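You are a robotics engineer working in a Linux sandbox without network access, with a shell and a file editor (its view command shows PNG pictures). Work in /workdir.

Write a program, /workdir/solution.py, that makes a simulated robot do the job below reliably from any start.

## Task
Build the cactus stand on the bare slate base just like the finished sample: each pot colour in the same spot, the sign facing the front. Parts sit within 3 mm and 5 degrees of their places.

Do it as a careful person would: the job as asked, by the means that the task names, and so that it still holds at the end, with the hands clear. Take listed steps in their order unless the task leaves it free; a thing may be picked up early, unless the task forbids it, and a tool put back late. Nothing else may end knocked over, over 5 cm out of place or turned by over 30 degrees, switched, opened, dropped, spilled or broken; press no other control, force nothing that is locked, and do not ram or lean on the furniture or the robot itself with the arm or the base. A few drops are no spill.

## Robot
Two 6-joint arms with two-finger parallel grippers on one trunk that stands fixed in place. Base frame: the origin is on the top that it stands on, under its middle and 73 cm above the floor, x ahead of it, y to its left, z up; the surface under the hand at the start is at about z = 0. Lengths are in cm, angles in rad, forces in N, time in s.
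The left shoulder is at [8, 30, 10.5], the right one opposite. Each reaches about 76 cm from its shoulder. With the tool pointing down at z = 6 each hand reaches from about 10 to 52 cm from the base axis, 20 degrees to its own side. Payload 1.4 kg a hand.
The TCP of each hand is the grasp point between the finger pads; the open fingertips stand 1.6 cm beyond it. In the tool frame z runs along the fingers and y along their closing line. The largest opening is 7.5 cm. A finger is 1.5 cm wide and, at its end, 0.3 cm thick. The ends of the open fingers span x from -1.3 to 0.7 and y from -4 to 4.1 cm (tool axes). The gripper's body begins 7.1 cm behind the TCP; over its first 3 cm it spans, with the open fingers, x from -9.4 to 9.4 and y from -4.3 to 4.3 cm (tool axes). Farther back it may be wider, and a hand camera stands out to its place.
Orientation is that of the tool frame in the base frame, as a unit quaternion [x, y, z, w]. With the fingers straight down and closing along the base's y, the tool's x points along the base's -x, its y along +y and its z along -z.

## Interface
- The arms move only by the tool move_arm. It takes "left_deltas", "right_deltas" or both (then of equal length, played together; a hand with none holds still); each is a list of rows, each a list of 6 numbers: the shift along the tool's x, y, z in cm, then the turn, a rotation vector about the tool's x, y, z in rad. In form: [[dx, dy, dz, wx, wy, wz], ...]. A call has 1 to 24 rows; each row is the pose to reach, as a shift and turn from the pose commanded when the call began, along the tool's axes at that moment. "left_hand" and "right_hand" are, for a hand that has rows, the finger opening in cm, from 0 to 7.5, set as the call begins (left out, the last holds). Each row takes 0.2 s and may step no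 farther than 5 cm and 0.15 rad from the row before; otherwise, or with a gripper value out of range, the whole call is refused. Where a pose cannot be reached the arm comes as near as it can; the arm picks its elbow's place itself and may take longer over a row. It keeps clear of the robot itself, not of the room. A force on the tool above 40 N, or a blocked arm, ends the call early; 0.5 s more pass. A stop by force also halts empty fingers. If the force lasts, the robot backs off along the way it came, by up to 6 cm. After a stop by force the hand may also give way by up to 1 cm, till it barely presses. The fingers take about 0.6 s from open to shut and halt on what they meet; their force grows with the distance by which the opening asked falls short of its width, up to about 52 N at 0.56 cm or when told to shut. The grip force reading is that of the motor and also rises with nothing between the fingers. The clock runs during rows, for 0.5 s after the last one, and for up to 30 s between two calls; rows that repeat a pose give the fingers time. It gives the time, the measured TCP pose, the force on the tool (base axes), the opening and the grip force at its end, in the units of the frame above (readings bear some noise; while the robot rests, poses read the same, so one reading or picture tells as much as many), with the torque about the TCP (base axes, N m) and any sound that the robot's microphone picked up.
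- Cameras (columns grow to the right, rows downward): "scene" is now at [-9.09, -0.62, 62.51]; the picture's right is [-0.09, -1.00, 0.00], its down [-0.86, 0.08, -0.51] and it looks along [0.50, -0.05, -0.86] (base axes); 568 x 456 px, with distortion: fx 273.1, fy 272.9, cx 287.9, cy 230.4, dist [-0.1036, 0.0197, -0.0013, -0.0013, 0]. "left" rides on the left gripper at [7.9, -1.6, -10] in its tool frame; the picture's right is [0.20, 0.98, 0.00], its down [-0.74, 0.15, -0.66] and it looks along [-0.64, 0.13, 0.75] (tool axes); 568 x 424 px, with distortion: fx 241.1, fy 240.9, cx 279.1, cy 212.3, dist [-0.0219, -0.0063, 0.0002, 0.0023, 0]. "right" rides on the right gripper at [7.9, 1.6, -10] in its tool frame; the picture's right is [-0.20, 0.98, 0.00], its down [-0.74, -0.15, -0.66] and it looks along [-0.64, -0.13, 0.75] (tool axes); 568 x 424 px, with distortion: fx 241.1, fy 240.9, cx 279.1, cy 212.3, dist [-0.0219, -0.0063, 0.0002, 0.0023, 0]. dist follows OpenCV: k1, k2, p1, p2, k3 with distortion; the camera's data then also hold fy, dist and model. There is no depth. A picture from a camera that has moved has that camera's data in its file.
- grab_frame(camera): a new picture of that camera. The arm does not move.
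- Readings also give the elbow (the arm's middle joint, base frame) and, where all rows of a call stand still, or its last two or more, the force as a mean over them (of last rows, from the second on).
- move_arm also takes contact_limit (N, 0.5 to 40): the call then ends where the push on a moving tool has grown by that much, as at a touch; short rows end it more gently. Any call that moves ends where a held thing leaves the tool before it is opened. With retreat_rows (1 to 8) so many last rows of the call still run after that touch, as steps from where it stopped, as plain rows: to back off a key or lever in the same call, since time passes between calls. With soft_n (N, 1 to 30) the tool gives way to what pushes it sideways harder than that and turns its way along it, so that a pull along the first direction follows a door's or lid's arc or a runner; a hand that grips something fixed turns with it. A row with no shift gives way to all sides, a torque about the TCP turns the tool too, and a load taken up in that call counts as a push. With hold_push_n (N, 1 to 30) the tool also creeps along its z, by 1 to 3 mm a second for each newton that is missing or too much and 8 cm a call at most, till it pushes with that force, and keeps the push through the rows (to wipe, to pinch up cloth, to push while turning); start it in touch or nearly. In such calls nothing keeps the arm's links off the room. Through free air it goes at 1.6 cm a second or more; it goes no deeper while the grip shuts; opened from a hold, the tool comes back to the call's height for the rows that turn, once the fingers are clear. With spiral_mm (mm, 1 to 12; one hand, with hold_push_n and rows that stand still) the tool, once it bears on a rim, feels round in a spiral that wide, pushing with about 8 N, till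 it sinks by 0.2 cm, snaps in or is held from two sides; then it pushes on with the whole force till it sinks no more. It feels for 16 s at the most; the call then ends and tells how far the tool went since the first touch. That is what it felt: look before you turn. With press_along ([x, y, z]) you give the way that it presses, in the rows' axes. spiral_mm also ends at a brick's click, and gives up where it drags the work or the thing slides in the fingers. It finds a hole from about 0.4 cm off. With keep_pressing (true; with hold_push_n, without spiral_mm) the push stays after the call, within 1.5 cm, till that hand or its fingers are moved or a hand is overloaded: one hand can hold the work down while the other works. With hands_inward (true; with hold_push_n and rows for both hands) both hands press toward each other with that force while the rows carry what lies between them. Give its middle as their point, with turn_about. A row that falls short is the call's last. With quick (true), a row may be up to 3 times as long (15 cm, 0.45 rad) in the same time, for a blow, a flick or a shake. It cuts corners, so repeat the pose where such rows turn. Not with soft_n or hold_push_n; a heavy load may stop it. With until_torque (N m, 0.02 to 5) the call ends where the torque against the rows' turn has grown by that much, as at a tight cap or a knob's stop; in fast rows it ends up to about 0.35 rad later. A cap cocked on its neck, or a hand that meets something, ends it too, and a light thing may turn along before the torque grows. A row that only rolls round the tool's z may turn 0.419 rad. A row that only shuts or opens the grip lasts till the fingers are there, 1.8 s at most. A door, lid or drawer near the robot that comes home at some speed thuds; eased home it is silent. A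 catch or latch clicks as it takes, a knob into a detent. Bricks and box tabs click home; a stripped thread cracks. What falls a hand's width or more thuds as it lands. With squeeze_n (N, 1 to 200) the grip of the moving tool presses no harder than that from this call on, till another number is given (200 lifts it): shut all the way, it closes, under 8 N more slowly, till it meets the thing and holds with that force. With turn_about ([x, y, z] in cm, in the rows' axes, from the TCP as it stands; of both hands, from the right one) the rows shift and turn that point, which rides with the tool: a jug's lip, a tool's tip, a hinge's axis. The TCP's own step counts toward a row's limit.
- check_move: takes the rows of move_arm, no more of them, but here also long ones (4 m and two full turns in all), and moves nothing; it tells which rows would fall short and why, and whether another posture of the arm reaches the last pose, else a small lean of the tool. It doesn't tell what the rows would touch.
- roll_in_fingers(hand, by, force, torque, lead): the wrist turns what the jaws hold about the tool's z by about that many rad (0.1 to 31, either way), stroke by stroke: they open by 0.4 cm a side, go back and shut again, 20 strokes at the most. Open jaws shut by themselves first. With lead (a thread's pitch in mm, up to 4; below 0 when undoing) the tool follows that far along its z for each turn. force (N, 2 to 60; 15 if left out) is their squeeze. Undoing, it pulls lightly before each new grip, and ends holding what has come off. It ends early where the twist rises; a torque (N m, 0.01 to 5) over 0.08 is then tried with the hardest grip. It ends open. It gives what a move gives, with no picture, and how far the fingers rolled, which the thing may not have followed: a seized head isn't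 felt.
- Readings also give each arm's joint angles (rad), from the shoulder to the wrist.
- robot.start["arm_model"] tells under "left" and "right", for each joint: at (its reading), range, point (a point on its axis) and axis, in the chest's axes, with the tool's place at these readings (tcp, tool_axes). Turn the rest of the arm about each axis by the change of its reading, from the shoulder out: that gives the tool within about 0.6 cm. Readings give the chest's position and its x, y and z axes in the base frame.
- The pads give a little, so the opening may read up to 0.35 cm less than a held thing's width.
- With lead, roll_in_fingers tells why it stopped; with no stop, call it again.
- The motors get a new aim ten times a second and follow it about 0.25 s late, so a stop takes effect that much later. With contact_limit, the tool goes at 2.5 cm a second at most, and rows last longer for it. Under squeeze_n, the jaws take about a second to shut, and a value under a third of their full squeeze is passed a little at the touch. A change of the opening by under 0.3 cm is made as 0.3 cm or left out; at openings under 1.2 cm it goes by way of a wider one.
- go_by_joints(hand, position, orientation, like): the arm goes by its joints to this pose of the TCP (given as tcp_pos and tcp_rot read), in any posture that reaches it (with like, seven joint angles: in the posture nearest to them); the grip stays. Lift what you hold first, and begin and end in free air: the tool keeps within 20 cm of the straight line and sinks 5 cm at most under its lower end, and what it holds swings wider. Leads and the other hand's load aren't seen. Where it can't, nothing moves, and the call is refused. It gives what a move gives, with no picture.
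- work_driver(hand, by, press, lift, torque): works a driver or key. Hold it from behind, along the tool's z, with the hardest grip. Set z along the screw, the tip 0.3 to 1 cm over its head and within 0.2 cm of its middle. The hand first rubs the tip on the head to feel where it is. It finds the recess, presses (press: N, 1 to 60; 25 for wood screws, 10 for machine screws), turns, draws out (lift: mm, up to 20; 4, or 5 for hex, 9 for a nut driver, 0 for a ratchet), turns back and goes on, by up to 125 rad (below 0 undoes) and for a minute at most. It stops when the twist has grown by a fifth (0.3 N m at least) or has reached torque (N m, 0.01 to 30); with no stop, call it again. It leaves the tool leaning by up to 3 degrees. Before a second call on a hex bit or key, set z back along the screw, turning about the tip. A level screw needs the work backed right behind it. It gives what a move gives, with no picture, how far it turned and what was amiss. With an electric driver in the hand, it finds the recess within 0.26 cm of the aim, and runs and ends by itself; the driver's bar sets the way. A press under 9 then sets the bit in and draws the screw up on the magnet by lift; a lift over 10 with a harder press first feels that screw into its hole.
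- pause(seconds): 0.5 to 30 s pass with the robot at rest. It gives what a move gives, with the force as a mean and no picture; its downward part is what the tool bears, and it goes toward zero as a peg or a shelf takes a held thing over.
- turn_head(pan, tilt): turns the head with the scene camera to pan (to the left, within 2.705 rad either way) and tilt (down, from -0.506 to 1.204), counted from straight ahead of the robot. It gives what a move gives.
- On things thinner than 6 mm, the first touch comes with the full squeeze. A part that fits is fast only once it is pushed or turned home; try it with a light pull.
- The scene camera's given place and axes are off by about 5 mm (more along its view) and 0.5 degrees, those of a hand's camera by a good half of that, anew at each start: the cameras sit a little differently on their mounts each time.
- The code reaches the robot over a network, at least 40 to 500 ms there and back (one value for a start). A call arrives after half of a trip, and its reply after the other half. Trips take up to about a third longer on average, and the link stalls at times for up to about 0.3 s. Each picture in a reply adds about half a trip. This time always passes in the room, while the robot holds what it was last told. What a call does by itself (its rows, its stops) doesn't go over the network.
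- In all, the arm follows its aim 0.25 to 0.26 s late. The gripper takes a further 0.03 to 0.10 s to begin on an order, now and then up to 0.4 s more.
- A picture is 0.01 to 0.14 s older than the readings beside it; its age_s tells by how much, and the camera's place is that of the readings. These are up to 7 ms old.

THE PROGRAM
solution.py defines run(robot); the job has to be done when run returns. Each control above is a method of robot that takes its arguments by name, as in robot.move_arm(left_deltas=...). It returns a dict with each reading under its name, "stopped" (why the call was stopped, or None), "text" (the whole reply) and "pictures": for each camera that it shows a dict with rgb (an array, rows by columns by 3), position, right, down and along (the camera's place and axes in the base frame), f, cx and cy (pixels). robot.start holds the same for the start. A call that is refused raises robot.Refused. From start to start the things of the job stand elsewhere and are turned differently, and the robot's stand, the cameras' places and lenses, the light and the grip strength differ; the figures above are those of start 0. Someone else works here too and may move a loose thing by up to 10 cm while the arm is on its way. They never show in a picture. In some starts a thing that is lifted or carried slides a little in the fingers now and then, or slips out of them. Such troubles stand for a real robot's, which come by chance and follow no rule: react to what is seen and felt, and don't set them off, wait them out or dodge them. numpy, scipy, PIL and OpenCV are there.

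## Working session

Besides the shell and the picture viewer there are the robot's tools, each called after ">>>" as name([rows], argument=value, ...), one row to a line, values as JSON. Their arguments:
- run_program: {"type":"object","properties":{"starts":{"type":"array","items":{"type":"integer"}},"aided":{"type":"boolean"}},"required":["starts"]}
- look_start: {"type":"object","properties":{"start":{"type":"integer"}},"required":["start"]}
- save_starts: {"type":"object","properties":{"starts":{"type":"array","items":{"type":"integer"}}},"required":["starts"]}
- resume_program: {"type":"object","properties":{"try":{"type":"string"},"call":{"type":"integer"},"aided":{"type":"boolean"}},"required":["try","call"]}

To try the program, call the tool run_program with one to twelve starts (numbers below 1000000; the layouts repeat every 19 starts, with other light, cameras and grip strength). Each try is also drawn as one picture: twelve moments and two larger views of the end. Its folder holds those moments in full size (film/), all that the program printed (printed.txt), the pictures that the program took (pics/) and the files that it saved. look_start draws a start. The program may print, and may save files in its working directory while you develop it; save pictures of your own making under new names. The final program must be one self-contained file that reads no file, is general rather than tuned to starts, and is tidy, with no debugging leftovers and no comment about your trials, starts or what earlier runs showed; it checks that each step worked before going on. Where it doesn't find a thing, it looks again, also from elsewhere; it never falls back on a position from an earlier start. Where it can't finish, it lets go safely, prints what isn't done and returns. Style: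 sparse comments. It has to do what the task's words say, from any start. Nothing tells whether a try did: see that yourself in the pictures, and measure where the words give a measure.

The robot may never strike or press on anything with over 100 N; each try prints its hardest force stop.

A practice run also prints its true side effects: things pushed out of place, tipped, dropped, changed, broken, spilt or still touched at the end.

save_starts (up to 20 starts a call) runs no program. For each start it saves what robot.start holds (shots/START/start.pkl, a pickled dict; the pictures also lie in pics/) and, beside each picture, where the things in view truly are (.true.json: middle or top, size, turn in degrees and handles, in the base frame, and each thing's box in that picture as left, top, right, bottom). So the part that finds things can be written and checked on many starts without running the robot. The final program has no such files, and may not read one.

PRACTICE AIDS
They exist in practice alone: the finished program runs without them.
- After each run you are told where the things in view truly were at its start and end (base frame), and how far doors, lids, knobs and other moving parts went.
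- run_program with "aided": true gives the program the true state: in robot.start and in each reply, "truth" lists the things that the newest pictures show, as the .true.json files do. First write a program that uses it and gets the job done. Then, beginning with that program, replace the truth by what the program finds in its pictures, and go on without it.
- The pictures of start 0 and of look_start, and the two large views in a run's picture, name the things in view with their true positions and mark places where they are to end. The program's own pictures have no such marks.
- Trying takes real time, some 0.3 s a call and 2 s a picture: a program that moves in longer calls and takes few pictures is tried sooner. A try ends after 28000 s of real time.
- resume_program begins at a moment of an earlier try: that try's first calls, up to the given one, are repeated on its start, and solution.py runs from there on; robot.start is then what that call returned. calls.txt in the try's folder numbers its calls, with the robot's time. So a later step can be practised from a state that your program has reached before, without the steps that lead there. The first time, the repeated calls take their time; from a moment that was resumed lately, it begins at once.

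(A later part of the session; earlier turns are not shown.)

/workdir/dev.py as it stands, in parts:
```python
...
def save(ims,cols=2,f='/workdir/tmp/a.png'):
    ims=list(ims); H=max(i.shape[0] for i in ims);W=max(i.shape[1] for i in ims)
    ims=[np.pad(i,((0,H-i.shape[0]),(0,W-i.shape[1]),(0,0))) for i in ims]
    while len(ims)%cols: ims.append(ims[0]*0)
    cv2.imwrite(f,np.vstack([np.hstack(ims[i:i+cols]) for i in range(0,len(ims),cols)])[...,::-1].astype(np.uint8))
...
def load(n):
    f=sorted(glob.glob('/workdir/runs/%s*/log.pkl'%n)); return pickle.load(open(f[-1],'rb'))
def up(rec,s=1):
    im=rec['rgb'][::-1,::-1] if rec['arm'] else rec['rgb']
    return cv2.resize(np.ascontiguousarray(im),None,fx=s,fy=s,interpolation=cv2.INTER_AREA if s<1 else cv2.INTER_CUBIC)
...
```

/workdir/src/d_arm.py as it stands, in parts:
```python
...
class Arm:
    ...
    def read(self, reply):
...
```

>>> run_program(starts=[19,20,21,22,23,24,25,26,27,28], aided=true)

```text
start 19: the program ran to its end; ended at 11 s after 7 calls; force stops 0; side effects: none; picture: runs/024_start19/film.png
truly, at the start (base frame, cm): bare slate base middle [25.5, -10.6, 0.8], turned -88.0 degrees; stepped side panel middle [44.8, 9.5, 7.2], turned -90.0 degrees; stepped side panel middle [44.8, 4.5, 7.2], turned -90.0 degrees; plant shelf board middle [8.3, -7.2, 0.4], turned 98.0 degrees; plant shelf board middle [26.4, 5.5, 0.4], turned -59.0 degrees; plant shelf board middle [34.9, 7.5, 0.4], turned -84.0 degrees; red-potted cactus middle [19.4, -23.7, 1.5], turned -116.0 degrees; pink-potted cactus middle [15.0, -17.7, 2.3], turned -87.0 degrees; yellow-potted cactus middle [28.0, -26.0, 1.7], turned -133.0 degrees; blue-potted cactus middle [30.2, -30.9, 1.5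], turned -61.0 degrees; black-potted cactus middle [37.3, -18.5, 2.3], turned -165.0 degrees; white-potted cactus middle [35.6, -27.3, 2.0], turned -75.0 degrees; little shop sign middle [41.5, -7.5, 1.7], turned -90.0 degrees; white eaves frame middle [42.3, 25.5, 0.4], turned -90.0 degrees; gold finial middle [41.6, 35.5, 1.3], turned 90.0 degrees; glazed roof middle [27.3, 26.0, 3.2], turned -90.0 degrees
truly, at the end (base frame, cm): bare slate base middle [25.5, -10.6, 0.8], turned -88.0 degrees; stepped side panel middle [44.8, 9.5, 7.2], turned -90.0 degrees; stepped side panel middle [44.8, 4.5, 7.2], turned -90.0 degrees; plant shelf board middle [8.3, -7.2, 0.4], turned 98.0 degrees; plant shelf board middle [26.4, 5.5, 0.4], turned -59.0 degrees; plant shelf board middle [34.9, 7.5, 0.4], turned -84.0 degrees; red-potted cactus middle [19.4, -23.7, 1.5], turned -116.0 degrees; pink-potted cactus middle [15.0, -17.7, 2.3], turned -87.0 degrees; yellow-potted cactus middle [28.0, -26.0, 1.7], turned -133.0 degrees; blue-potted cactus middle [30.2, -30.9, 1.5], turned -61.0 degrees; black-potted cactus middle [37.3, -18.5, 2.3], turned -165.0 degrees; white-potted cactus middle [35.6, -27.3, 2.0], turned -75.0 degrees; little shop sign middle [41.5, -7.5, 1.7], turned -90.0 degrees; green cactus kit middle [24.3, -43.0, 0.9], turned -88.0 degrees; brick plinth middle [29.5, 42.0, 1.0], turned -90.0 degrees; brown mailer left inner wall middle [10.8, -51.6, 0.2], turned to 0.0 degrees (shut 90.0, open 0.0)
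truly, parts that move: brown mailer left inner wall turns from 90 (shut) to 0 (open) degrees: 0 at the start, 0 to 0 on the way, 0 at the end
t0 1798371395.975968
wall 10 cpu 0 {'move_arm': (2, 5), 'go_by_joints': (2, 2), 'grab_frame': (1, 1)}
t1 1798371406.650948

start 20: the program ran to its end; ended at 10 s after 7 calls; force stops 0; side effects: none; picture: runs/024_start20/film.png
truly, at the start (base frame, cm): bare slate base middle [27.7, -10.4, 0.8], turned -101.0 degrees; stepped side panel middle [44.8, 9.5, 7.2], turned -90.0 degrees; stepped side panel middle [44.8, 4.5, 7.2], turned -90.0 degrees; plant shelf board middle [12.4, 6.2, 0.4], turned 10.0 degrees; plant shelf board middle [24.4, 11.6, 0.4], turned -76.0 degrees; plant shelf board middle [31.7, 10.4, 0.4], turned -97.0 degrees; red-potted cactus middle [20.8, -22.6, 1.5], turned 57.0 degrees; pink-potted cactus middle [16.3, -24.0, 2.3], turned -92.0 degrees; yellow-potted cactus middle [32.7, -24.0, 1.7], turned -102.0 degrees; blue-potted cactus middle [20.7, -31.4, 1.5], turned -52.0 degrees; black-potted cactus middle [41.2, -21.0, 2.3], turned -38.0 degrees; white-potted cactus middle [40.2, -31.6, 2.0], turned 68.0 degrees; little shop sign middle [41.5, -7.5, 1.7], turned -90.0 degrees; white eaves frame middle [42.3, 25.5, 0.4], turned -90.0 degrees; gold finial middle [41.6, 35.5, 1.3], turned 90.0 degrees; glazed roof middle [27.3, 26.0, 3.2], turned -90.0 degrees
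truly, at the end (base frame, cm): bare slate base middle [27.7, -10.4, 0.8], turned -101.0 degrees; stepped side panel middle [44.8, 9.5, 7.2], turned -90.0 degrees; stepped side panel middle [44.8, 4.5, 7.2], turned -90.0 degrees; plant shelf board middle [12.4, 6.2, 0.4], turned 10.0 degrees; plant shelf board middle [24.4, 11.6, 0.4], turned -76.0 degrees; plant shelf board middle [31.7, 10.4, 0.4], turned -97.0 degrees; red-potted cactus middle [20.8, -22.6, 1.5], turned 57.0 degrees; pink-potted cactus middle [16.3, -24.0, 2.3], turned -92.0 degrees; yellow-potted cactus middle [32.7, -24.0, 1.7], turned -102.0 degrees; blue-potted cactus middle [20.7, -31.4, 1.5], turned -52.0 degrees; black-potted cactus middle [41.2, -21.0, 2.3], turned -38.0 degrees; white-potted cactus middle [40.2, -31.6, 2.0], turned 68.0 degrees; little shop sign middle [41.5, -7.5, 1.7], turned -90.0 degrees; green cactus kit middle [24.3, -43.0, 0.9], turned -88.0 degrees; brown mailer left inner wall middle [10.8, -51.6, 0.2], turned to 0.0 degrees (shut 90.0, open 0.0); brick plinth middle [29.5, 42.0, 1.0], turned -90.0 degrees
truly, parts that move: brown mailer left inner wall turns from 90 (shut) to 0 (open) degrees: 0 at the start, 0 to 0 on the way, 0 at the end
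t0 1798371394.8727977
wall 12 cpu 0 {'move_arm': (2, 6), 'go_by_joints': (2, 2), 'grab_frame': (1, 1)}
t1 1798371406.9999826

start 21: the program ran to its end; ended at 13 s after 7 calls; force stops 0; side effects: none; picture: runs/024_start21/film.png
truly, at the start (base frame, cm): bare slate base middle [31.4, -9.5, 0.8], turned -96.0 degrees; stepped side panel middle [44.8, 9.5, 7.2], turned -90.0 degrees; stepped side panel middle [44.8, 4.5, 7.2], turned -90.0 degrees; plant shelf board middle [13.7, -12.2, 0.4], turned 118.0 degrees; plant shelf board middle [19.2, 8.7, 0.4], turned 24.0 degrees; plant shelf board middle [35.2, 8.5, 0.4], turned 81.0 degrees; red-potted cactus middle [23.0, -21.3, 1.5], turned 26.0 degrees; pink-potted cactus middle [15.7, -27.6, 2.3], turned -71.0 degrees; yellow-potted cactus middle [26.9, -25.3, 1.7], turned -81.0 degrees; blue-potted cactus middle [27.0, -30.3, 1.5], turned -64.0 degrees; black-potted cactus middle [39.5, -23.8, 2.3], turned 99.0 degrees; white-potted cactus middle [45.7, -24.3, 2.0], turned 165.0 degrees; little shop sign middle [41.5, -7.5, 1.7], turned -90.0 degrees; white eaves frame middle [42.3, 25.5, 0.4], turned -90.0 degrees; gold finial middle [41.6, 35.5, 1.3], turned 90.0 degrees; glazed roof middle [27.3, 26.0, 3.2], turned -90.0 degrees
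truly, at the end (base frame, cm): bare slate base middle [31.4, -9.5, 0.8], turned -96.0 degrees; stepped side panel middle [44.8, 9.5, 7.2], turned -90.0 degrees; stepped side panel middle [44.8, 4.5, 7.2], turned -90.0 degrees; plant shelf board middle [13.7, -12.2, 0.4], turned 118.0 degrees; plant shelf board middle [19.2, 8.7, 0.4], turned 24.0 degrees; plant shelf board middle [35.2, 8.5, 0.4], turned 81.0 degrees; red-potted cactus middle [23.0, -21.3, 1.5], turned 26.0 degrees; pink-potted cactus middle [15.7, -27.6, 2.3], turned -71.0 degrees; yellow-potted cactus middle [26.9, -25.3, 1.7], turned -81.0 degrees; blue-potted cactus middle [27.0, -30.3, 1.5], turned -64.0 degrees; black-potted cactus middle [39.5, -23.8, 2.3], turned 99.0 degrees; white-potted cactus middle [45.7, -24.3, 2.0], turned 165.0 degrees; little shop sign middle [41.5, -7.5, 1.7], turned -90.0 degrees; green cactus kit middle [24.3, -43.0, 0.9], turned -88.0 degrees; brick plinth middle [29.5, 42.0, 1.0], turned -90.0 degrees; brown mailer left inner wall middle [10.8, -51.6, 0.2], turned to 0.0 degrees (shut 90.0, open 0.0)
truly, parts that move: brown mailer left inner wall turns from 90 (shut) to 0 (open) degrees: 0 at the start, 0 to 0 on the way, 0 at the end
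t0 1798371397.5485973
wall 13 cpu 0 {'move_arm': (2, 6), 'go_by_joints': (2, 3), 'grab_frame': (1, 2)}
t1 1798371411.0232894

start 22: the program ran to its end; ended at 10 s after 7 calls; force stops 0; side effects: none; picture: runs/024_start22/film.png
truly, at the start (base frame, cm): bare slate base middle [29.0, -9.6, 0.8], turned -100.0 degrees; stepped side panel middle [44.8, 9.5, 7.2], turned -90.0 degrees; stepped side panel middle [44.8, 4.5, 7.2], turned -90.0 degrees; plant shelf board middle [8.9, 9.6, 0.4], turned -85.0 degrees; plant shelf board middle [14.0, -14.9, 0.4], turned 121.0 degrees; plant shelf board middle [29.5, 4.9, 0.4], turned 25.0 degrees; red-potted cactus middle [24.4, -22.3, 1.5], turned -85.0 degrees; pink-potted cactus middle [15.7, -25.9, 2.3], turned -175.0 degrees; yellow-potted cactus middle [32.5, -21.3, 1.7], turned -99.0 degrees; blue-potted cactus middle [25.7, -32.1, 1.5], turned -42.0 degrees; black-potted cactus middle [37.5, -23.9, 2.3], turned -40.0 degrees; white-potted cactus middle [23.4, -27.8, 2.0], turned -159.0 degrees; little shop sign middle [41.5, -7.5, 1.7], turned -90.0 degrees; white eaves frame middle [42.3, 25.5, 0.4], turned -90.0 degrees; gold finial middle [41.6, 35.5, 1.3], turned 90.0 degrees; glazed roof middle [27.3, 26.0, 3.2], turned -90.0 degrees
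truly, at the end (base frame, cm): bare slate base middle [29.0, -9.6, 0.8], turned -100.0 degrees; stepped side panel middle [44.8, 9.5, 7.2], turned -90.0 degrees; stepped side panel middle [44.8, 4.5, 7.2], turned -90.0 degrees; plant shelf board middle [8.9, 9.6, 0.4], turned -85.0 degrees; plant shelf board middle [14.0, -14.9, 0.4], turned 121.0 degrees; plant shelf board middle [29.5, 4.9, 0.4], turned 25.0 degrees; red-potted cactus middle [24.4, -22.3, 1.5], turned -85.0 degrees; pink-potted cactus middle [15.7, -25.9, 2.3], turned -175.0 degrees; yellow-potted cactus middle [32.5, -21.3, 1.7], turned -99.0 degrees; blue-potted cactus middle [25.7, -32.1, 1.5], turned -42.0 degrees; black-potted cactus middle [37.5, -23.9, 2.3], turned -40.0 degrees; white-potted cactus middle [23.4, -27.8, 2.0], turned -159.0 degrees; little shop sign middle [41.5, -7.5, 1.7], turned -90.0 degrees; green cactus kit middle [24.3, -43.0, 0.9], turned -88.0 degrees; brown mailer left inner wall middle [10.8, -51.6, 0.2], turned to 0.0 degrees (shut 90.0, open 0.0); brick plinth middle [29.5, 42.0, 1.0], turned -90.0 degrees
truly, parts that move: brown mailer left inner wall turns from 90 (shut) to 0 (open) degrees: 0 at the start, 0 to 0 on the way, 0 at the end
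t0 1798371372.4288044
wall 11 cpu 0 {'move_arm': (2, 5), 'go_by_joints': (2, 2), 'grab_frame': (1, 1)}
t1 1798371383.9950974

start 23: the program crashed; ended at 9 s after 5 calls; force stops 0; side effects: none; picture: runs/024_start23/film.png
truly, at the start (base frame, cm): bare slate base middle [28.7, -5.8, 0.8], turned -101.0 degrees; stepped side panel middle [44.8, 14.5, 7.2], turned -90.0 degrees; stepped side panel middle [44.8, 9.5, 7.2], turned -90.0 degrees; plant shelf board middle [15.7, -2.6, 0.4], turned 83.0 degrees; plant shelf board middle [28.4, 16.8, 0.4], turned -101.0 degrees; plant shelf board middle [35.5, 12.1, 0.4], turned -94.0 degrees; red-potted cactus middle [33.7, -19.3, 1.5], turned -86.0 degrees; pink-potted cactus middle [18.4, -21.1, 2.3], turned 81.0 degrees; yellow-potted cactus middle [17.8, -15.5, 1.7], turned -66.0 degrees; blue-potted cactus middle [27.4, -26.9, 1.5], turned -85.0 degrees; black-potted cactus middle [39.4, -13.9, 2.3], turned -38.0 degrees; white-potted cactus middle [46.8, -15.1, 2.0], turned -51.0 degrees; little shop sign middle [41.5, -2.5, 1.7], turned -90.0 degrees; white eaves frame middle [42.3, 30.5, 0.4], turned -90.0 degrees; finished sample stand middle [47.4, -30.9, 7.5], turned -95.0 degrees; gold finial middle [41.6, 40.5, 1.3], turned 90.0 degrees
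truly, at the end (base frame, cm): bare slate base middle [28.7, -5.8, 0.8], turned -101.0 degrees; stepped side panel middle [44.8, 14.5, 7.2], turned -90.0 degrees; stepped side panel middle [44.8, 9.5, 7.2], turned -90.0 degrees; plant shelf board middle [15.7, -2.6, 0.4], turned 83.0 degrees; plant shelf board middle [28.4, 16.8, 0.4], turned -101.0 degrees; plant shelf board middle [35.5, 12.1, 0.4], turned -94.0 degrees; red-potted cactus middle [33.7, -19.3, 1.5], turned -86.0 degrees; pink-potted cactus middle [18.4, -21.1, 2.3], turned 81.0 degrees; yellow-potted cactus middle [17.8, -15.5, 1.7], turned -66.0 degrees; blue-potted cactus middle [27.4, -26.9, 1.5], turned -85.0 degrees; black-potted cactus middle [39.4, -13.9, 2.3], turned -38.0 degrees; white-potted cactus middle [46.8, -15.1, 2.0], turned -51.0 degrees; little shop sign middle [41.5, -2.5, 1.7], turned -90.0 degrees; green cactus kit middle [24.3, -38.0, 0.9], turned -88.0 degrees; brown mailer left inner wall middle [10.8, -46.6, 0.2], turned to 0.0 degrees (shut 90.0, open 0.0); brown mailer left wall top middle [10.8, -50.0, 0.2], turned to 0.0 degrees (shut 90.0, open 0.0)
truly, parts that move: brown mailer left inner wall turns from 90 (shut) to 0 (open) degrees: 0 at the start, 0 to 0 on the way, 0 at the end; brown mailer left wall top turns from 90 (shut) to 0 (open) degrees: 0 at the start, 0 to 0 on the way, 0 at the end
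t0 1798371372.3716667
wall 8 cpu 0 {'move_arm': (2, 5), 'go_by_joints': (2, 2), 'grab_frame': (1, 1)}
t1 1798371381.1375918
Traceback (most recent call last):
  File "solution.py", line 1531, in run
    B.clear_view(); truth_survey(B)
                    ~~~~~~~~~~~~^^^
  File "solution.py", line 1516, in truth_survey
    x, y, z = t['centre']; n = t['name']; T = flat_pose(x, y, (t['yaw'] + 90) * DEG)
                                                               ~^^^^^^^
KeyError: 'yaw'

start 24: the program ran to its end; ended at 14 s after 9 calls; force stops 0; side effects: none; picture: runs/024_start24/film.png
truly, at the start (base frame, cm): bare slate base middle [29.6, -11.2, 0.8], turned -90.0 degrees; stepped side panel middle [44.8, 9.5, 7.2], turned -90.0 degrees; stepped side panel middle [44.8, 4.5, 7.2], turned -90.0 degrees; plant shelf board middle [9.1, -7.2, 0.4], turned -81.0 degrees; plant shelf board middle [24.2, 5.8, 0.4], turned -73.0 degrees; plant shelf board middle [33.9, 5.7, 0.4], turned -104.0 degrees; red-potted cactus middle [18.2, -17.7, 1.5], turned -25.0 degrees; pink-potted cactus middle [13.0, -20.6, 2.3], turned -91.0 degrees; yellow-potted cactus middle [30.5, -22.2, 1.7], turned -7.0 degrees; blue-potted cactus middle [22.7, -30.4, 1.5], turned -25.0 degrees; black-potted cactus middle [36.2, -22.0, 2.3], turned -61.0 degrees; white-potted cactus middle [35.3, -28.1, 2.0], turned -46.0 degrees; little shop sign middle [41.5, -7.5, 1.7], turned -90.0 degrees; white eaves frame middle [42.3, 25.5, 0.4], turned -90.0 degrees; gold finial middle [41.6, 35.5, 1.3], turned 90.0 degrees; finished sample stand middle [48.0, -27.3, 7.5], turned -106.0 degrees
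truly, at the end (base frame, cm): bare slate base middle [29.6, -11.2, 0.8], turned -90.0 degrees; stepped side panel middle [44.8, 9.5, 7.2], turned -90.0 degrees; stepped side panel middle [44.8, 4.5, 7.2], turned -90.0 degrees; plant shelf board middle [9.1, -7.2, 0.4], turned -81.0 degrees; plant shelf board middle [24.2, 5.8, 0.4], turned -73.0 degrees; plant shelf board middle [33.9, 5.7, 0.4], turned -104.0 degrees; red-potted cactus middle [18.2, -17.7, 1.5], turned -25.0 degrees; pink-potted cactus middle [13.0, -20.6, 2.3], turned -91.0 degrees; yellow-potted cactus middle [30.5, -22.2, 1.7], turned -7.0 degrees; blue-potted cactus middle [22.7, -30.4, 1.5], turned -25.0 degrees; black-potted cactus middle [36.2, -22.0, 2.3], turned -61.0 degrees; white-potted cactus middle [35.3, -28.1, 2.0], turned -46.0 degrees; little shop sign middle [41.5, -7.5, 1.7], turned -90.0 degrees; finished sample stand middle [48.0, -27.3, 7.5], turned -106.0 degrees; brick plinth middle [29.5, 42.0, 1.0], turned -90.0 degrees; orange crate kit middle [32.3, -43.0, 0.9], turned -88.0 degrees
truly, parts that move: brown mailer left inner wall turns from 90 (shut) to 0 (open) degrees: 0 at the start, 0 to 0 on the way, 0 at the end
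t0 1798371395.6320128
wall 14 cpu 0 {'move_arm': (3, 7), 'go_by_joints': (2, 2), 'grab_frame': (2, 3)}
t1 1798371409.8035986

start 25: the program ran to its end; ended at 14 s after 9 calls; force stops 0; side effects: none; picture: runs/024_start25/film.png
truly, at the start (base frame, cm): bare slate base middle [31.0, -8.4, 0.8], turned -99.0 degrees; stepped side panel middle [44.8, 9.5, 7.2], turned -90.0 degrees; stepped side panel middle [44.8, 4.5, 7.2], turned -90.0 degrees; plant shelf board middle [10.2, 7.8, 0.4], turned -8.0 degrees; plant shelf board middle [13.6, -8.8, 0.4], turned 74.0 degrees; plant shelf board middle [44.0, 14.5, 0.4], turned -175.0 degrees; red-potted cactus middle [24.6, -23.5, 1.5], turned -107.0 degrees; pink-potted cactus middle [20.6, -14.9, 2.3], turned -171.0 degrees; yellow-potted cactus middle [29.7, -25.5, 1.7], turned -73.0 degrees; blue-potted cactus middle [17.0, -20.4, 1.5], turned -39.0 degrees; black-potted cactus middle [34.9, -23.7, 2.3], turned -44.0 degrees; white-potted cactus middle [28.3, -33.4, 2.0], turned -27.0 degrees; little shop sign middle [41.5, -7.5, 1.7], turned -90.0 degrees; white eaves frame middle [42.3, 25.5, 0.4], turned -90.0 degrees; finished sample stand middle [45.7, -34.4, 7.5], turned -102.0 degrees; gold finial middle [41.6, 35.5, 1.3], turned 90.0 degrees
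truly, at the end (base frame, cm): bare slate base middle [31.0, -8.4, 0.8], turned -99.0 degrees; stepped side panel middle [44.8, 9.5, 7.2], turned -90.0 degrees; stepped side panel middle [44.8, 4.5, 7.2], turned -90.0 degrees; plant shelf board middle [10.2, 7.8, 0.4], turned -8.0 degrees; plant shelf board middle [13.6, -8.8, 0.4], turned 74.0 degrees; plant shelf board middle [44.0, 14.5, 0.4], turned -175.0 degrees; red-potted cactus middle [24.6, -23.5, 1.5], turned -107.0 degrees; pink-potted cactus middle [20.6, -14.9, 2.3], turned -171.0 degrees; yellow-potted cactus middle [29.7, -25.5, 1.7], turned -73.0 degrees; blue-potted cactus middle [17.0, -20.4, 1.5], turned -39.0 degrees; black-potted cactus middle [34.9, -23.7, 2.3], turned -44.0 degrees; white-potted cactus middle [28.3, -33.4, 2.0], turned -27.0 degrees; little shop sign middle [41.5, -7.5, 1.7], turned -90.0 degrees; finished sample stand middle [45.7, -34.4, 7.5], turned -102.0 degrees; orange crate kit middle [32.3, -43.0, 0.9], turned -88.0 degrees; brick plinth middle [29.5, 42.0, 1.0], turned -90.0 degrees
truly, parts that move: brown mailer left inner wall turns from 90 (shut) to 0 (open) degrees: 0 at the start, 0 to 0 on the way, 0 at the end; brown mailer left wall top turns from 90 (shut) to 0 (open) degrees: 0 at the start, 0 to 0 on the way, 0 at the end
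t0 1798371417.6917393
wall 12 cpu 0 {'move_arm': (3, 5), 'go_by_joints': (2, 2), 'grab_frame': (2, 3)}
t1 1798371430.3037908

start 26: the program crashed; ended at 9 s after 5 calls; force stops 0; side effects: none; picture: runs/024_start26/film.png
truly, at the start (base frame, cm): bare slate base middle [30.6, -9.1, 0.8], turned -85.0 degrees; stepped side panel middle [44.8, 9.5, 7.2], turned -90.0 degrees; stepped side panel middle [44.8, 4.5, 7.2], turned -90.0 degrees; plant shelf board middle [13.9, 6.2, 0.4], turned 106.0 degrees; plant shelf board middle [23.7, 12.3, 0.4], turned -72.0 degrees; plant shelf board middle [44.6, 14.5, 0.4], turned 11.0 degrees; red-potted cactus middle [13.9, -16.7, 1.5], turned -63.0 degrees; pink-potted cactus middle [17.9, -23.9, 2.3], turned -74.0 degrees; yellow-potted cactus middle [26.2, -26.3, 1.7], turned -76.0 degrees; blue-potted cactus middle [26.0, -32.1, 1.5], turned -62.0 degrees; black-potted cactus middle [40.1, -22.4, 2.3], turned -63.0 degrees; white-potted cactus middle [33.8, -22.2, 2.0], turned -79.0 degrees; little shop sign middle [41.5, -7.5, 1.7], turned -90.0 degrees; white eaves frame middle [42.3, 25.5, 0.4], turned -90.0 degrees; gold finial middle [41.6, 35.5, 1.3], turned 90.0 degrees; finished sample stand middle [48.6, -35.6, 7.5], turned -126.0 degrees
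truly, at the end (base frame, cm): bare slate base middle [30.6, -9.1, 0.8], turned -85.0 degrees; stepped side panel middle [44.8, 9.5, 7.2], turned -90.0 degrees; stepped side panel middle [44.8, 4.5, 7.2], turned -90.0 degrees; plant shelf board middle [13.9, 6.2, 0.4], turned 106.0 degrees; plant shelf board middle [23.7, 12.3, 0.4], turned -72.0 degrees; plant shelf board middle [44.6, 14.5, 0.4], turned 11.0 degrees; red-potted cactus middle [13.9, -16.7, 1.5], turned -63.0 degrees; pink-potted cactus middle [17.9, -23.9, 2.3], turned -74.0 degrees; yellow-potted cactus middle [26.2, -26.3, 1.7], turned -76.0 degrees; blue-potted cactus middle [26.0, -32.1, 1.5], turned -62.0 degrees; black-potted cactus middle [40.1, -22.4, 2.3], turned -63.0 degrees; white-potted cactus middle [33.8, -22.2, 2.0], turned -79.0 degrees; little shop sign middle [41.5, -7.5, 1.7], turned -90.0 degrees; green cactus kit middle [24.3, -43.0, 0.9], turned -88.0 degrees; brown mailer left inner wall middle [10.8, -51.6, 0.2], turned to 0.0 degrees (shut 90.0, open 0.0); brick plinth middle [29.5, 42.0, 1.0], turned -90.0 degrees
truly, parts that move: brown mailer left inner wall turns from 90 (shut) to 0 (open) degrees: 0 at the start, 0 to 0 on the way, 0 at the end; brown mailer left back ear turns from 90 (shut) to 0 (open) degrees: 0 at the start, 0 to 0 on the way, 0 at the end
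t0 1798371373.5517128
wall 9 cpu 0 {'move_arm': (2, 6), 'go_by_joints': (2, 2), 'grab_frame': (1, 1)}
t1 1798371383.41398
Traceback (most recent call last):
  File "solution.py", line 1531, in run
    B.clear_view(); truth_survey(B)
                    ~~~~~~~~~~~~^^^
  File "solution.py", line 1516, in truth_survey
    x, y, z = t['centre']; n = t['name']; T = flat_pose(x, y, (t['yaw'] + 90) * DEG)
                                                               ~^^^^^^^
KeyError: 'yaw'

start 27: the program crashed; ended at 11 s after 5 calls; force stops 0; side effects: none; picture: runs/024_start27/film.png
truly, at the start (base frame, cm): bare slate base middle [30.1, -5.9, 0.8], turned -93.0 degrees; stepped side panel middle [44.8, 14.5, 7.2], turned -90.0 degrees; stepped side panel middle [44.8, 9.5, 7.2], turned -90.0 degrees; plant shelf board middle [13.3, 14.0, 0.4], turned 178.0 degrees; plant shelf board middle [17.3, -5.7, 0.4], turned -101.0 degrees; plant shelf board middle [29.6, 10.9, 0.4], turned -146.0 degrees; red-potted cactus middle [23.0, -16.8, 1.5], turned -68.0 degrees; pink-potted cactus middle [11.8, -20.2, 2.3], turned -81.0 degrees; yellow-potted cactus middle [28.4, -17.6, 1.7], turned -58.0 degrees; blue-potted cactus middle [22.7, -21.3, 1.5], turned -73.0 degrees; black-potted cactus middle [37.1, -19.2, 2.3], turned -74.0 degrees; white-potted cactus middle [35.5, -25.6, 2.0], turned -55.0 degrees; little shop sign middle [41.5, -2.5, 1.7], turned -90.0 degrees; white eaves frame middle [42.3, 30.5, 0.4], turned -90.0 degrees; gold finial middle [41.6, 40.5, 1.3], turned 90.0 degrees; glazed roof middle [27.3, 31.0, 3.2], turned -90.0 degrees
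truly, at the end (base frame, cm): bare slate base middle [30.1, -5.9, 0.8], turned -93.0 degrees; stepped side panel middle [44.8, 14.5, 7.2], turned -90.0 degrees; stepped side panel middle [44.8, 9.5, 7.2], turned -90.0 degrees; plant shelf board middle [13.3, 14.0, 0.4], turned 178.0 degrees; plant shelf board middle [17.3, -5.7, 0.4], turned -101.0 degrees; plant shelf board middle [29.6, 10.9, 0.4], turned -146.0 degrees; red-potted cactus middle [23.0, -16.8, 1.5], turned -68.0 degrees; pink-potted cactus middle [11.8, -20.2, 2.3], turned -81.0 degrees; yellow-potted cactus middle [28.4, -17.6, 1.7], turned -58.0 degrees; blue-potted cactus middle [22.7, -21.3, 1.5], turned -73.0 degrees; black-potted cactus middle [37.1, -19.2, 2.3], turned -74.0 degrees; white-potted cactus middle [35.5, -25.6, 2.0], turned -55.0 degrees; little shop sign middle [41.5, -2.5, 1.7], turned -90.0 degrees; green cactus kit middle [24.3, -38.0, 0.9], turned -88.0 degrees; brown mailer left inner wall middle [10.8, -46.6, 0.2], turned to 0.0 degrees (shut 90.0, open 0.0); brown mailer left wall top middle [10.8, -50.0, 0.2], turned to 0.0 degrees (shut 90.0, open 0.0)
truly, parts that move: brown mailer left inner wall turns from 90 (shut) to 0 (open) degrees: 0 at the start, 0 to 0 on the way, 0 at the end; brown mailer left wall top turns from 90 (shut) to 0 (open) degrees: 0 at the start, 0 to 0 on the way, 0 at the end
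t0 1798371415.4087417
wall 9 cpu 0 {'move_arm': (2, 5), 'go_by_joints': (2, 2), 'grab_frame': (1, 2)}
t1 1798371424.709432
Traceback (most recent call last):
  File "solution.py", line 1531, in run
    B.clear_view(); truth_survey(B)
                    ~~~~~~~~~~~~^^^
  File "solution.py", line 1516, in truth_survey
    x, y, z = t['centre']; n = t['name']; T = flat_pose(x, y, (t['yaw'] + 90) * DEG)
                                                               ~^^^^^^^
KeyError: 'yaw'

start 28: the program ran to its end; ended at 13 s after 9 calls; force stops 0; side effects: none; picture: runs/024_start28/film.png
truly, at the start (base frame, cm): bare slate base middle [29.5, -7.9, 0.8], turned -81.0 degrees; stepped side panel middle [44.8, 9.5, 7.2], turned -90.0 degrees; stepped side panel middle [44.8, 4.5, 7.2], turned -90.0 degrees; plant shelf board middle [13.4, 10.2, 0.4], turned -111.0 degrees; plant shelf board middle [24.0, 11.1, 0.4], turned -63.0 degrees; plant shelf board middle [13.9, -14.9, 0.4], turned 146.0 degrees; red-potted cactus middle [20.0, -23.1, 1.5], turned 122.0 degrees; pink-potted cactus middle [19.5, -31.6, 2.3], turned -64.0 degrees; yellow-potted cactus middle [27.0, -19.3, 1.7], turned -56.0 degrees; blue-potted cactus middle [36.9, -27.8, 1.5], turned -81.0 degrees; black-potted cactus middle [35.9, -23.6, 2.3], turned -62.0 degrees; white-potted cactus middle [27.5, -34.5, 2.0], turned -29.0 degrees; little shop sign middle [41.5, -7.5, 1.7], turned -90.0 degrees; white eaves frame middle [42.3, 25.5, 0.4], turned -90.0 degrees; gold finial middle [41.6, 35.5, 1.3], turned 90.0 degrees; finished sample stand middle [49.2, -32.7, 7.5], turned -71.0 degrees
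truly, at the end (base frame, cm): bare slate base middle [29.5, -7.9, 0.8], turned -81.0 degrees; stepped side panel middle [44.8, 9.5, 7.2], turned -90.0 degrees; stepped side panel middle [44.8, 4.5, 7.2], turned -90.0 degrees; plant shelf board middle [13.4, 10.2, 0.4], turned -111.0 degrees; plant shelf board middle [24.0, 11.1, 0.4], turned -63.0 degrees; plant shelf board middle [13.9, -14.9, 0.4], turned 146.0 degrees; red-potted cactus middle [20.0, -23.1, 1.5], turned 122.0 degrees; pink-potted cactus middle [19.5, -31.6, 2.3], turned -64.0 degrees; yellow-potted cactus middle [27.0, -19.3, 1.7], turned -56.0 degrees; blue-potted cactus middle [36.9, -27.8, 1.5], turned -81.0 degrees; black-potted cactus middle [35.9, -23.6, 2.3], turned -62.0 degrees; white-potted cactus middle [27.5, -34.5, 2.0], turned -29.0 degrees; little shop sign middle [41.5, -7.5, 1.7], turned -90.0 degrees; finished sample stand middle [49.2, -32.7, 7.5], turned -71.0 degrees; orange crate kit middle [32.3, -43.0, 0.9], turned -88.0 degrees; brick plinth middle [29.5, 42.0, 1.0], turned -90.0 degrees
truly, parts that move: brown mailer left inner wall turns from 90 (shut) to 0 (open) degrees: 0 at the start, 0 to 0 on the way, 0 at the end
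t0 1798371372.381221
wall 14 cpu 0 {'move_arm': (3, 7), 'go_by_joints': (2, 2), 'grab_frame': (2, 3)}
t1 1798371386.6273942
```

```bash
cd /workdir; for d in runs/024*; do echo $d $(cat $d/printed.txt | tr '\n' ' '); done
```

```text
runs/024_start19 t0 1798371395.975968 wall 10 cpu 0 {'move_arm': (2, 5), 'go_by_joints': (2, 2), 'grab_frame': (1, 1)} t1 1798371406.650948
runs/024_start20 t0 1798371394.8727977 wall 12 cpu 0 {'move_arm': (2, 6), 'go_by_joints': (2, 2), 'grab_frame': (1, 1)} t1 1798371406.9999826
runs/024_start21 t0 1798371397.5485973 wall 13 cpu 0 {'move_arm': (2, 6), 'go_by_joints': (2, 3), 'grab_frame': (1, 2)} t1 1798371411.0232894
runs/024_start22 t0 1798371372.4288044 wall 11 cpu 0 {'move_arm': (2, 5), 'go_by_joints': (2, 2), 'grab_frame': (1, 1)} t1 1798371383.9950974
runs/024_start24 t0 1798371395.6320128 wall 14 cpu 0 {'move_arm': (3, 7), 'go_by_joints': (2, 2), 'grab_frame': (2, 3)} t1 1798371409.8035986
runs/024_start25 t0 1798371417.6917393 wall 12 cpu 0 {'move_arm': (3, 5), 'go_by_joints': (2, 2), 'grab_frame': (2, 3)} t1 1798371430.3037908
runs/024_start28 t0 1798371372.381221 wall 14 cpu 0 {'move_arm': (3, 7), 'go_by_joints': (2, 2), 'grab_frame': (2, 3)} t1 1798371386.6273942
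```

```bash
cd /workdir && python - <<'E'
exec(open('dev.py').read())
ims=[]
for s in (19,21,23,24,25,27):
    L=load('024_start%d'%s); ims.append(up(L[0])[60:360,60:520])
save([cv2.resize(i,None,fx=1.7,fy=1.7,interpolation=cv2.INTER_CUBIC) for i in ims],2)
E
```

```text
(no output)
```

View /workdir/tmp/a.png

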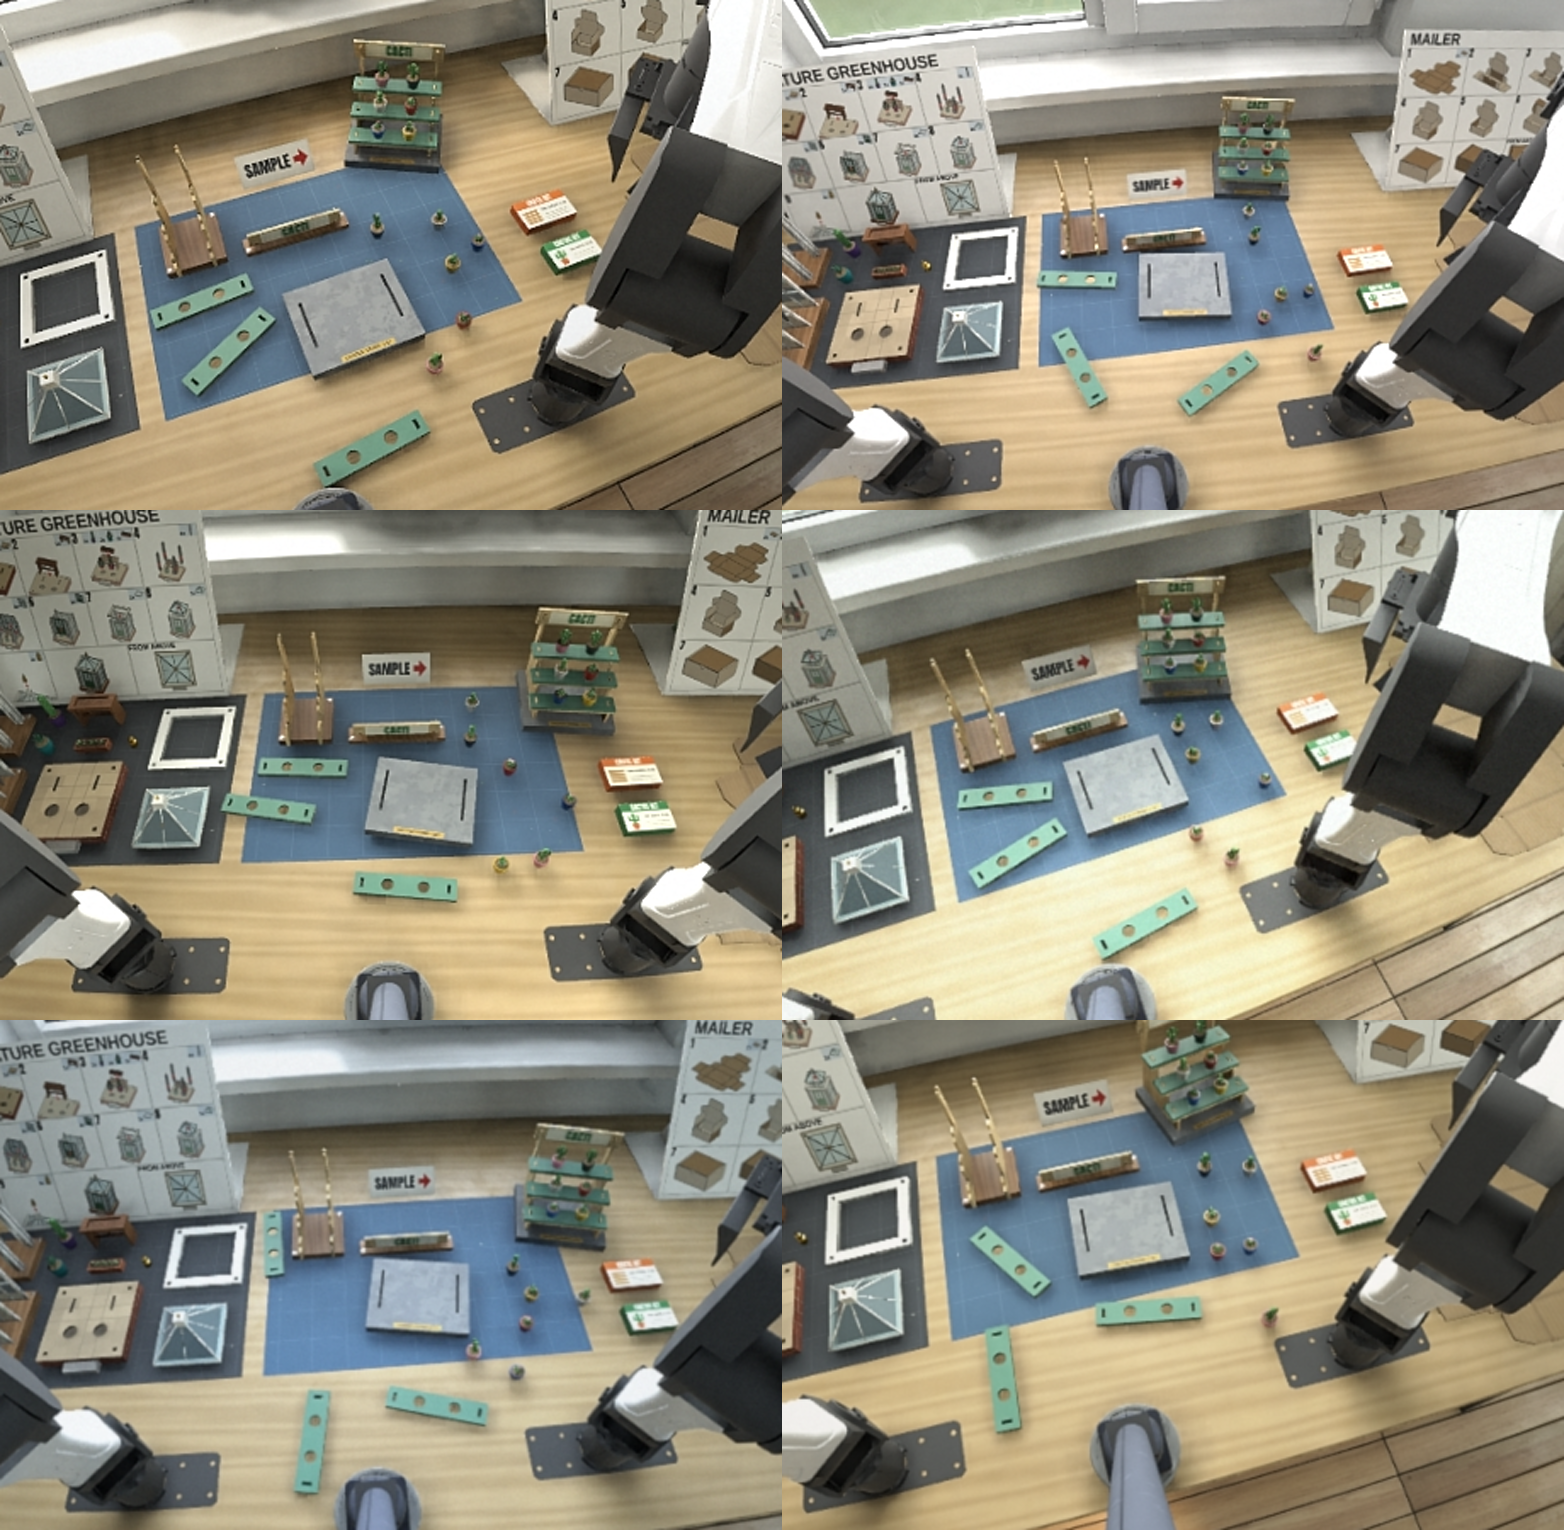

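```bash
cd /workdir && python - <<'E'
exec(open('dev.py').read())
ims=[]
for s in (24,25,28):
    L=load('024_start%d'%s); print([r['tag'] for r in L], L[-1]['tool'][:3,3], L[-1]['kw']); ims.append(up(L[-1],1.4))
L=load('024_start25'); ims.append(cv2.resize(up(L[0])[170:290,290:450],None,fx=4.9,fy=4.9,interpolation=cv2.INTER_CUBIC))
save(ims,2)
E
```

```text
['scene', 'scene2', 'sample'] [ 35.981 -25.65   21.   ] {'off': np.float64(0.00018299480791282707)}
['scene', 'scene2', 'sample'] [ 33.899 -32.242  21.145] {'off': np.float64(0.0008243720189555232)}
['scene', 'scene2', 'sample'] [ 37.506 -33.943  21.201] {'off': np.float64(0.00024866631102855126)}
```

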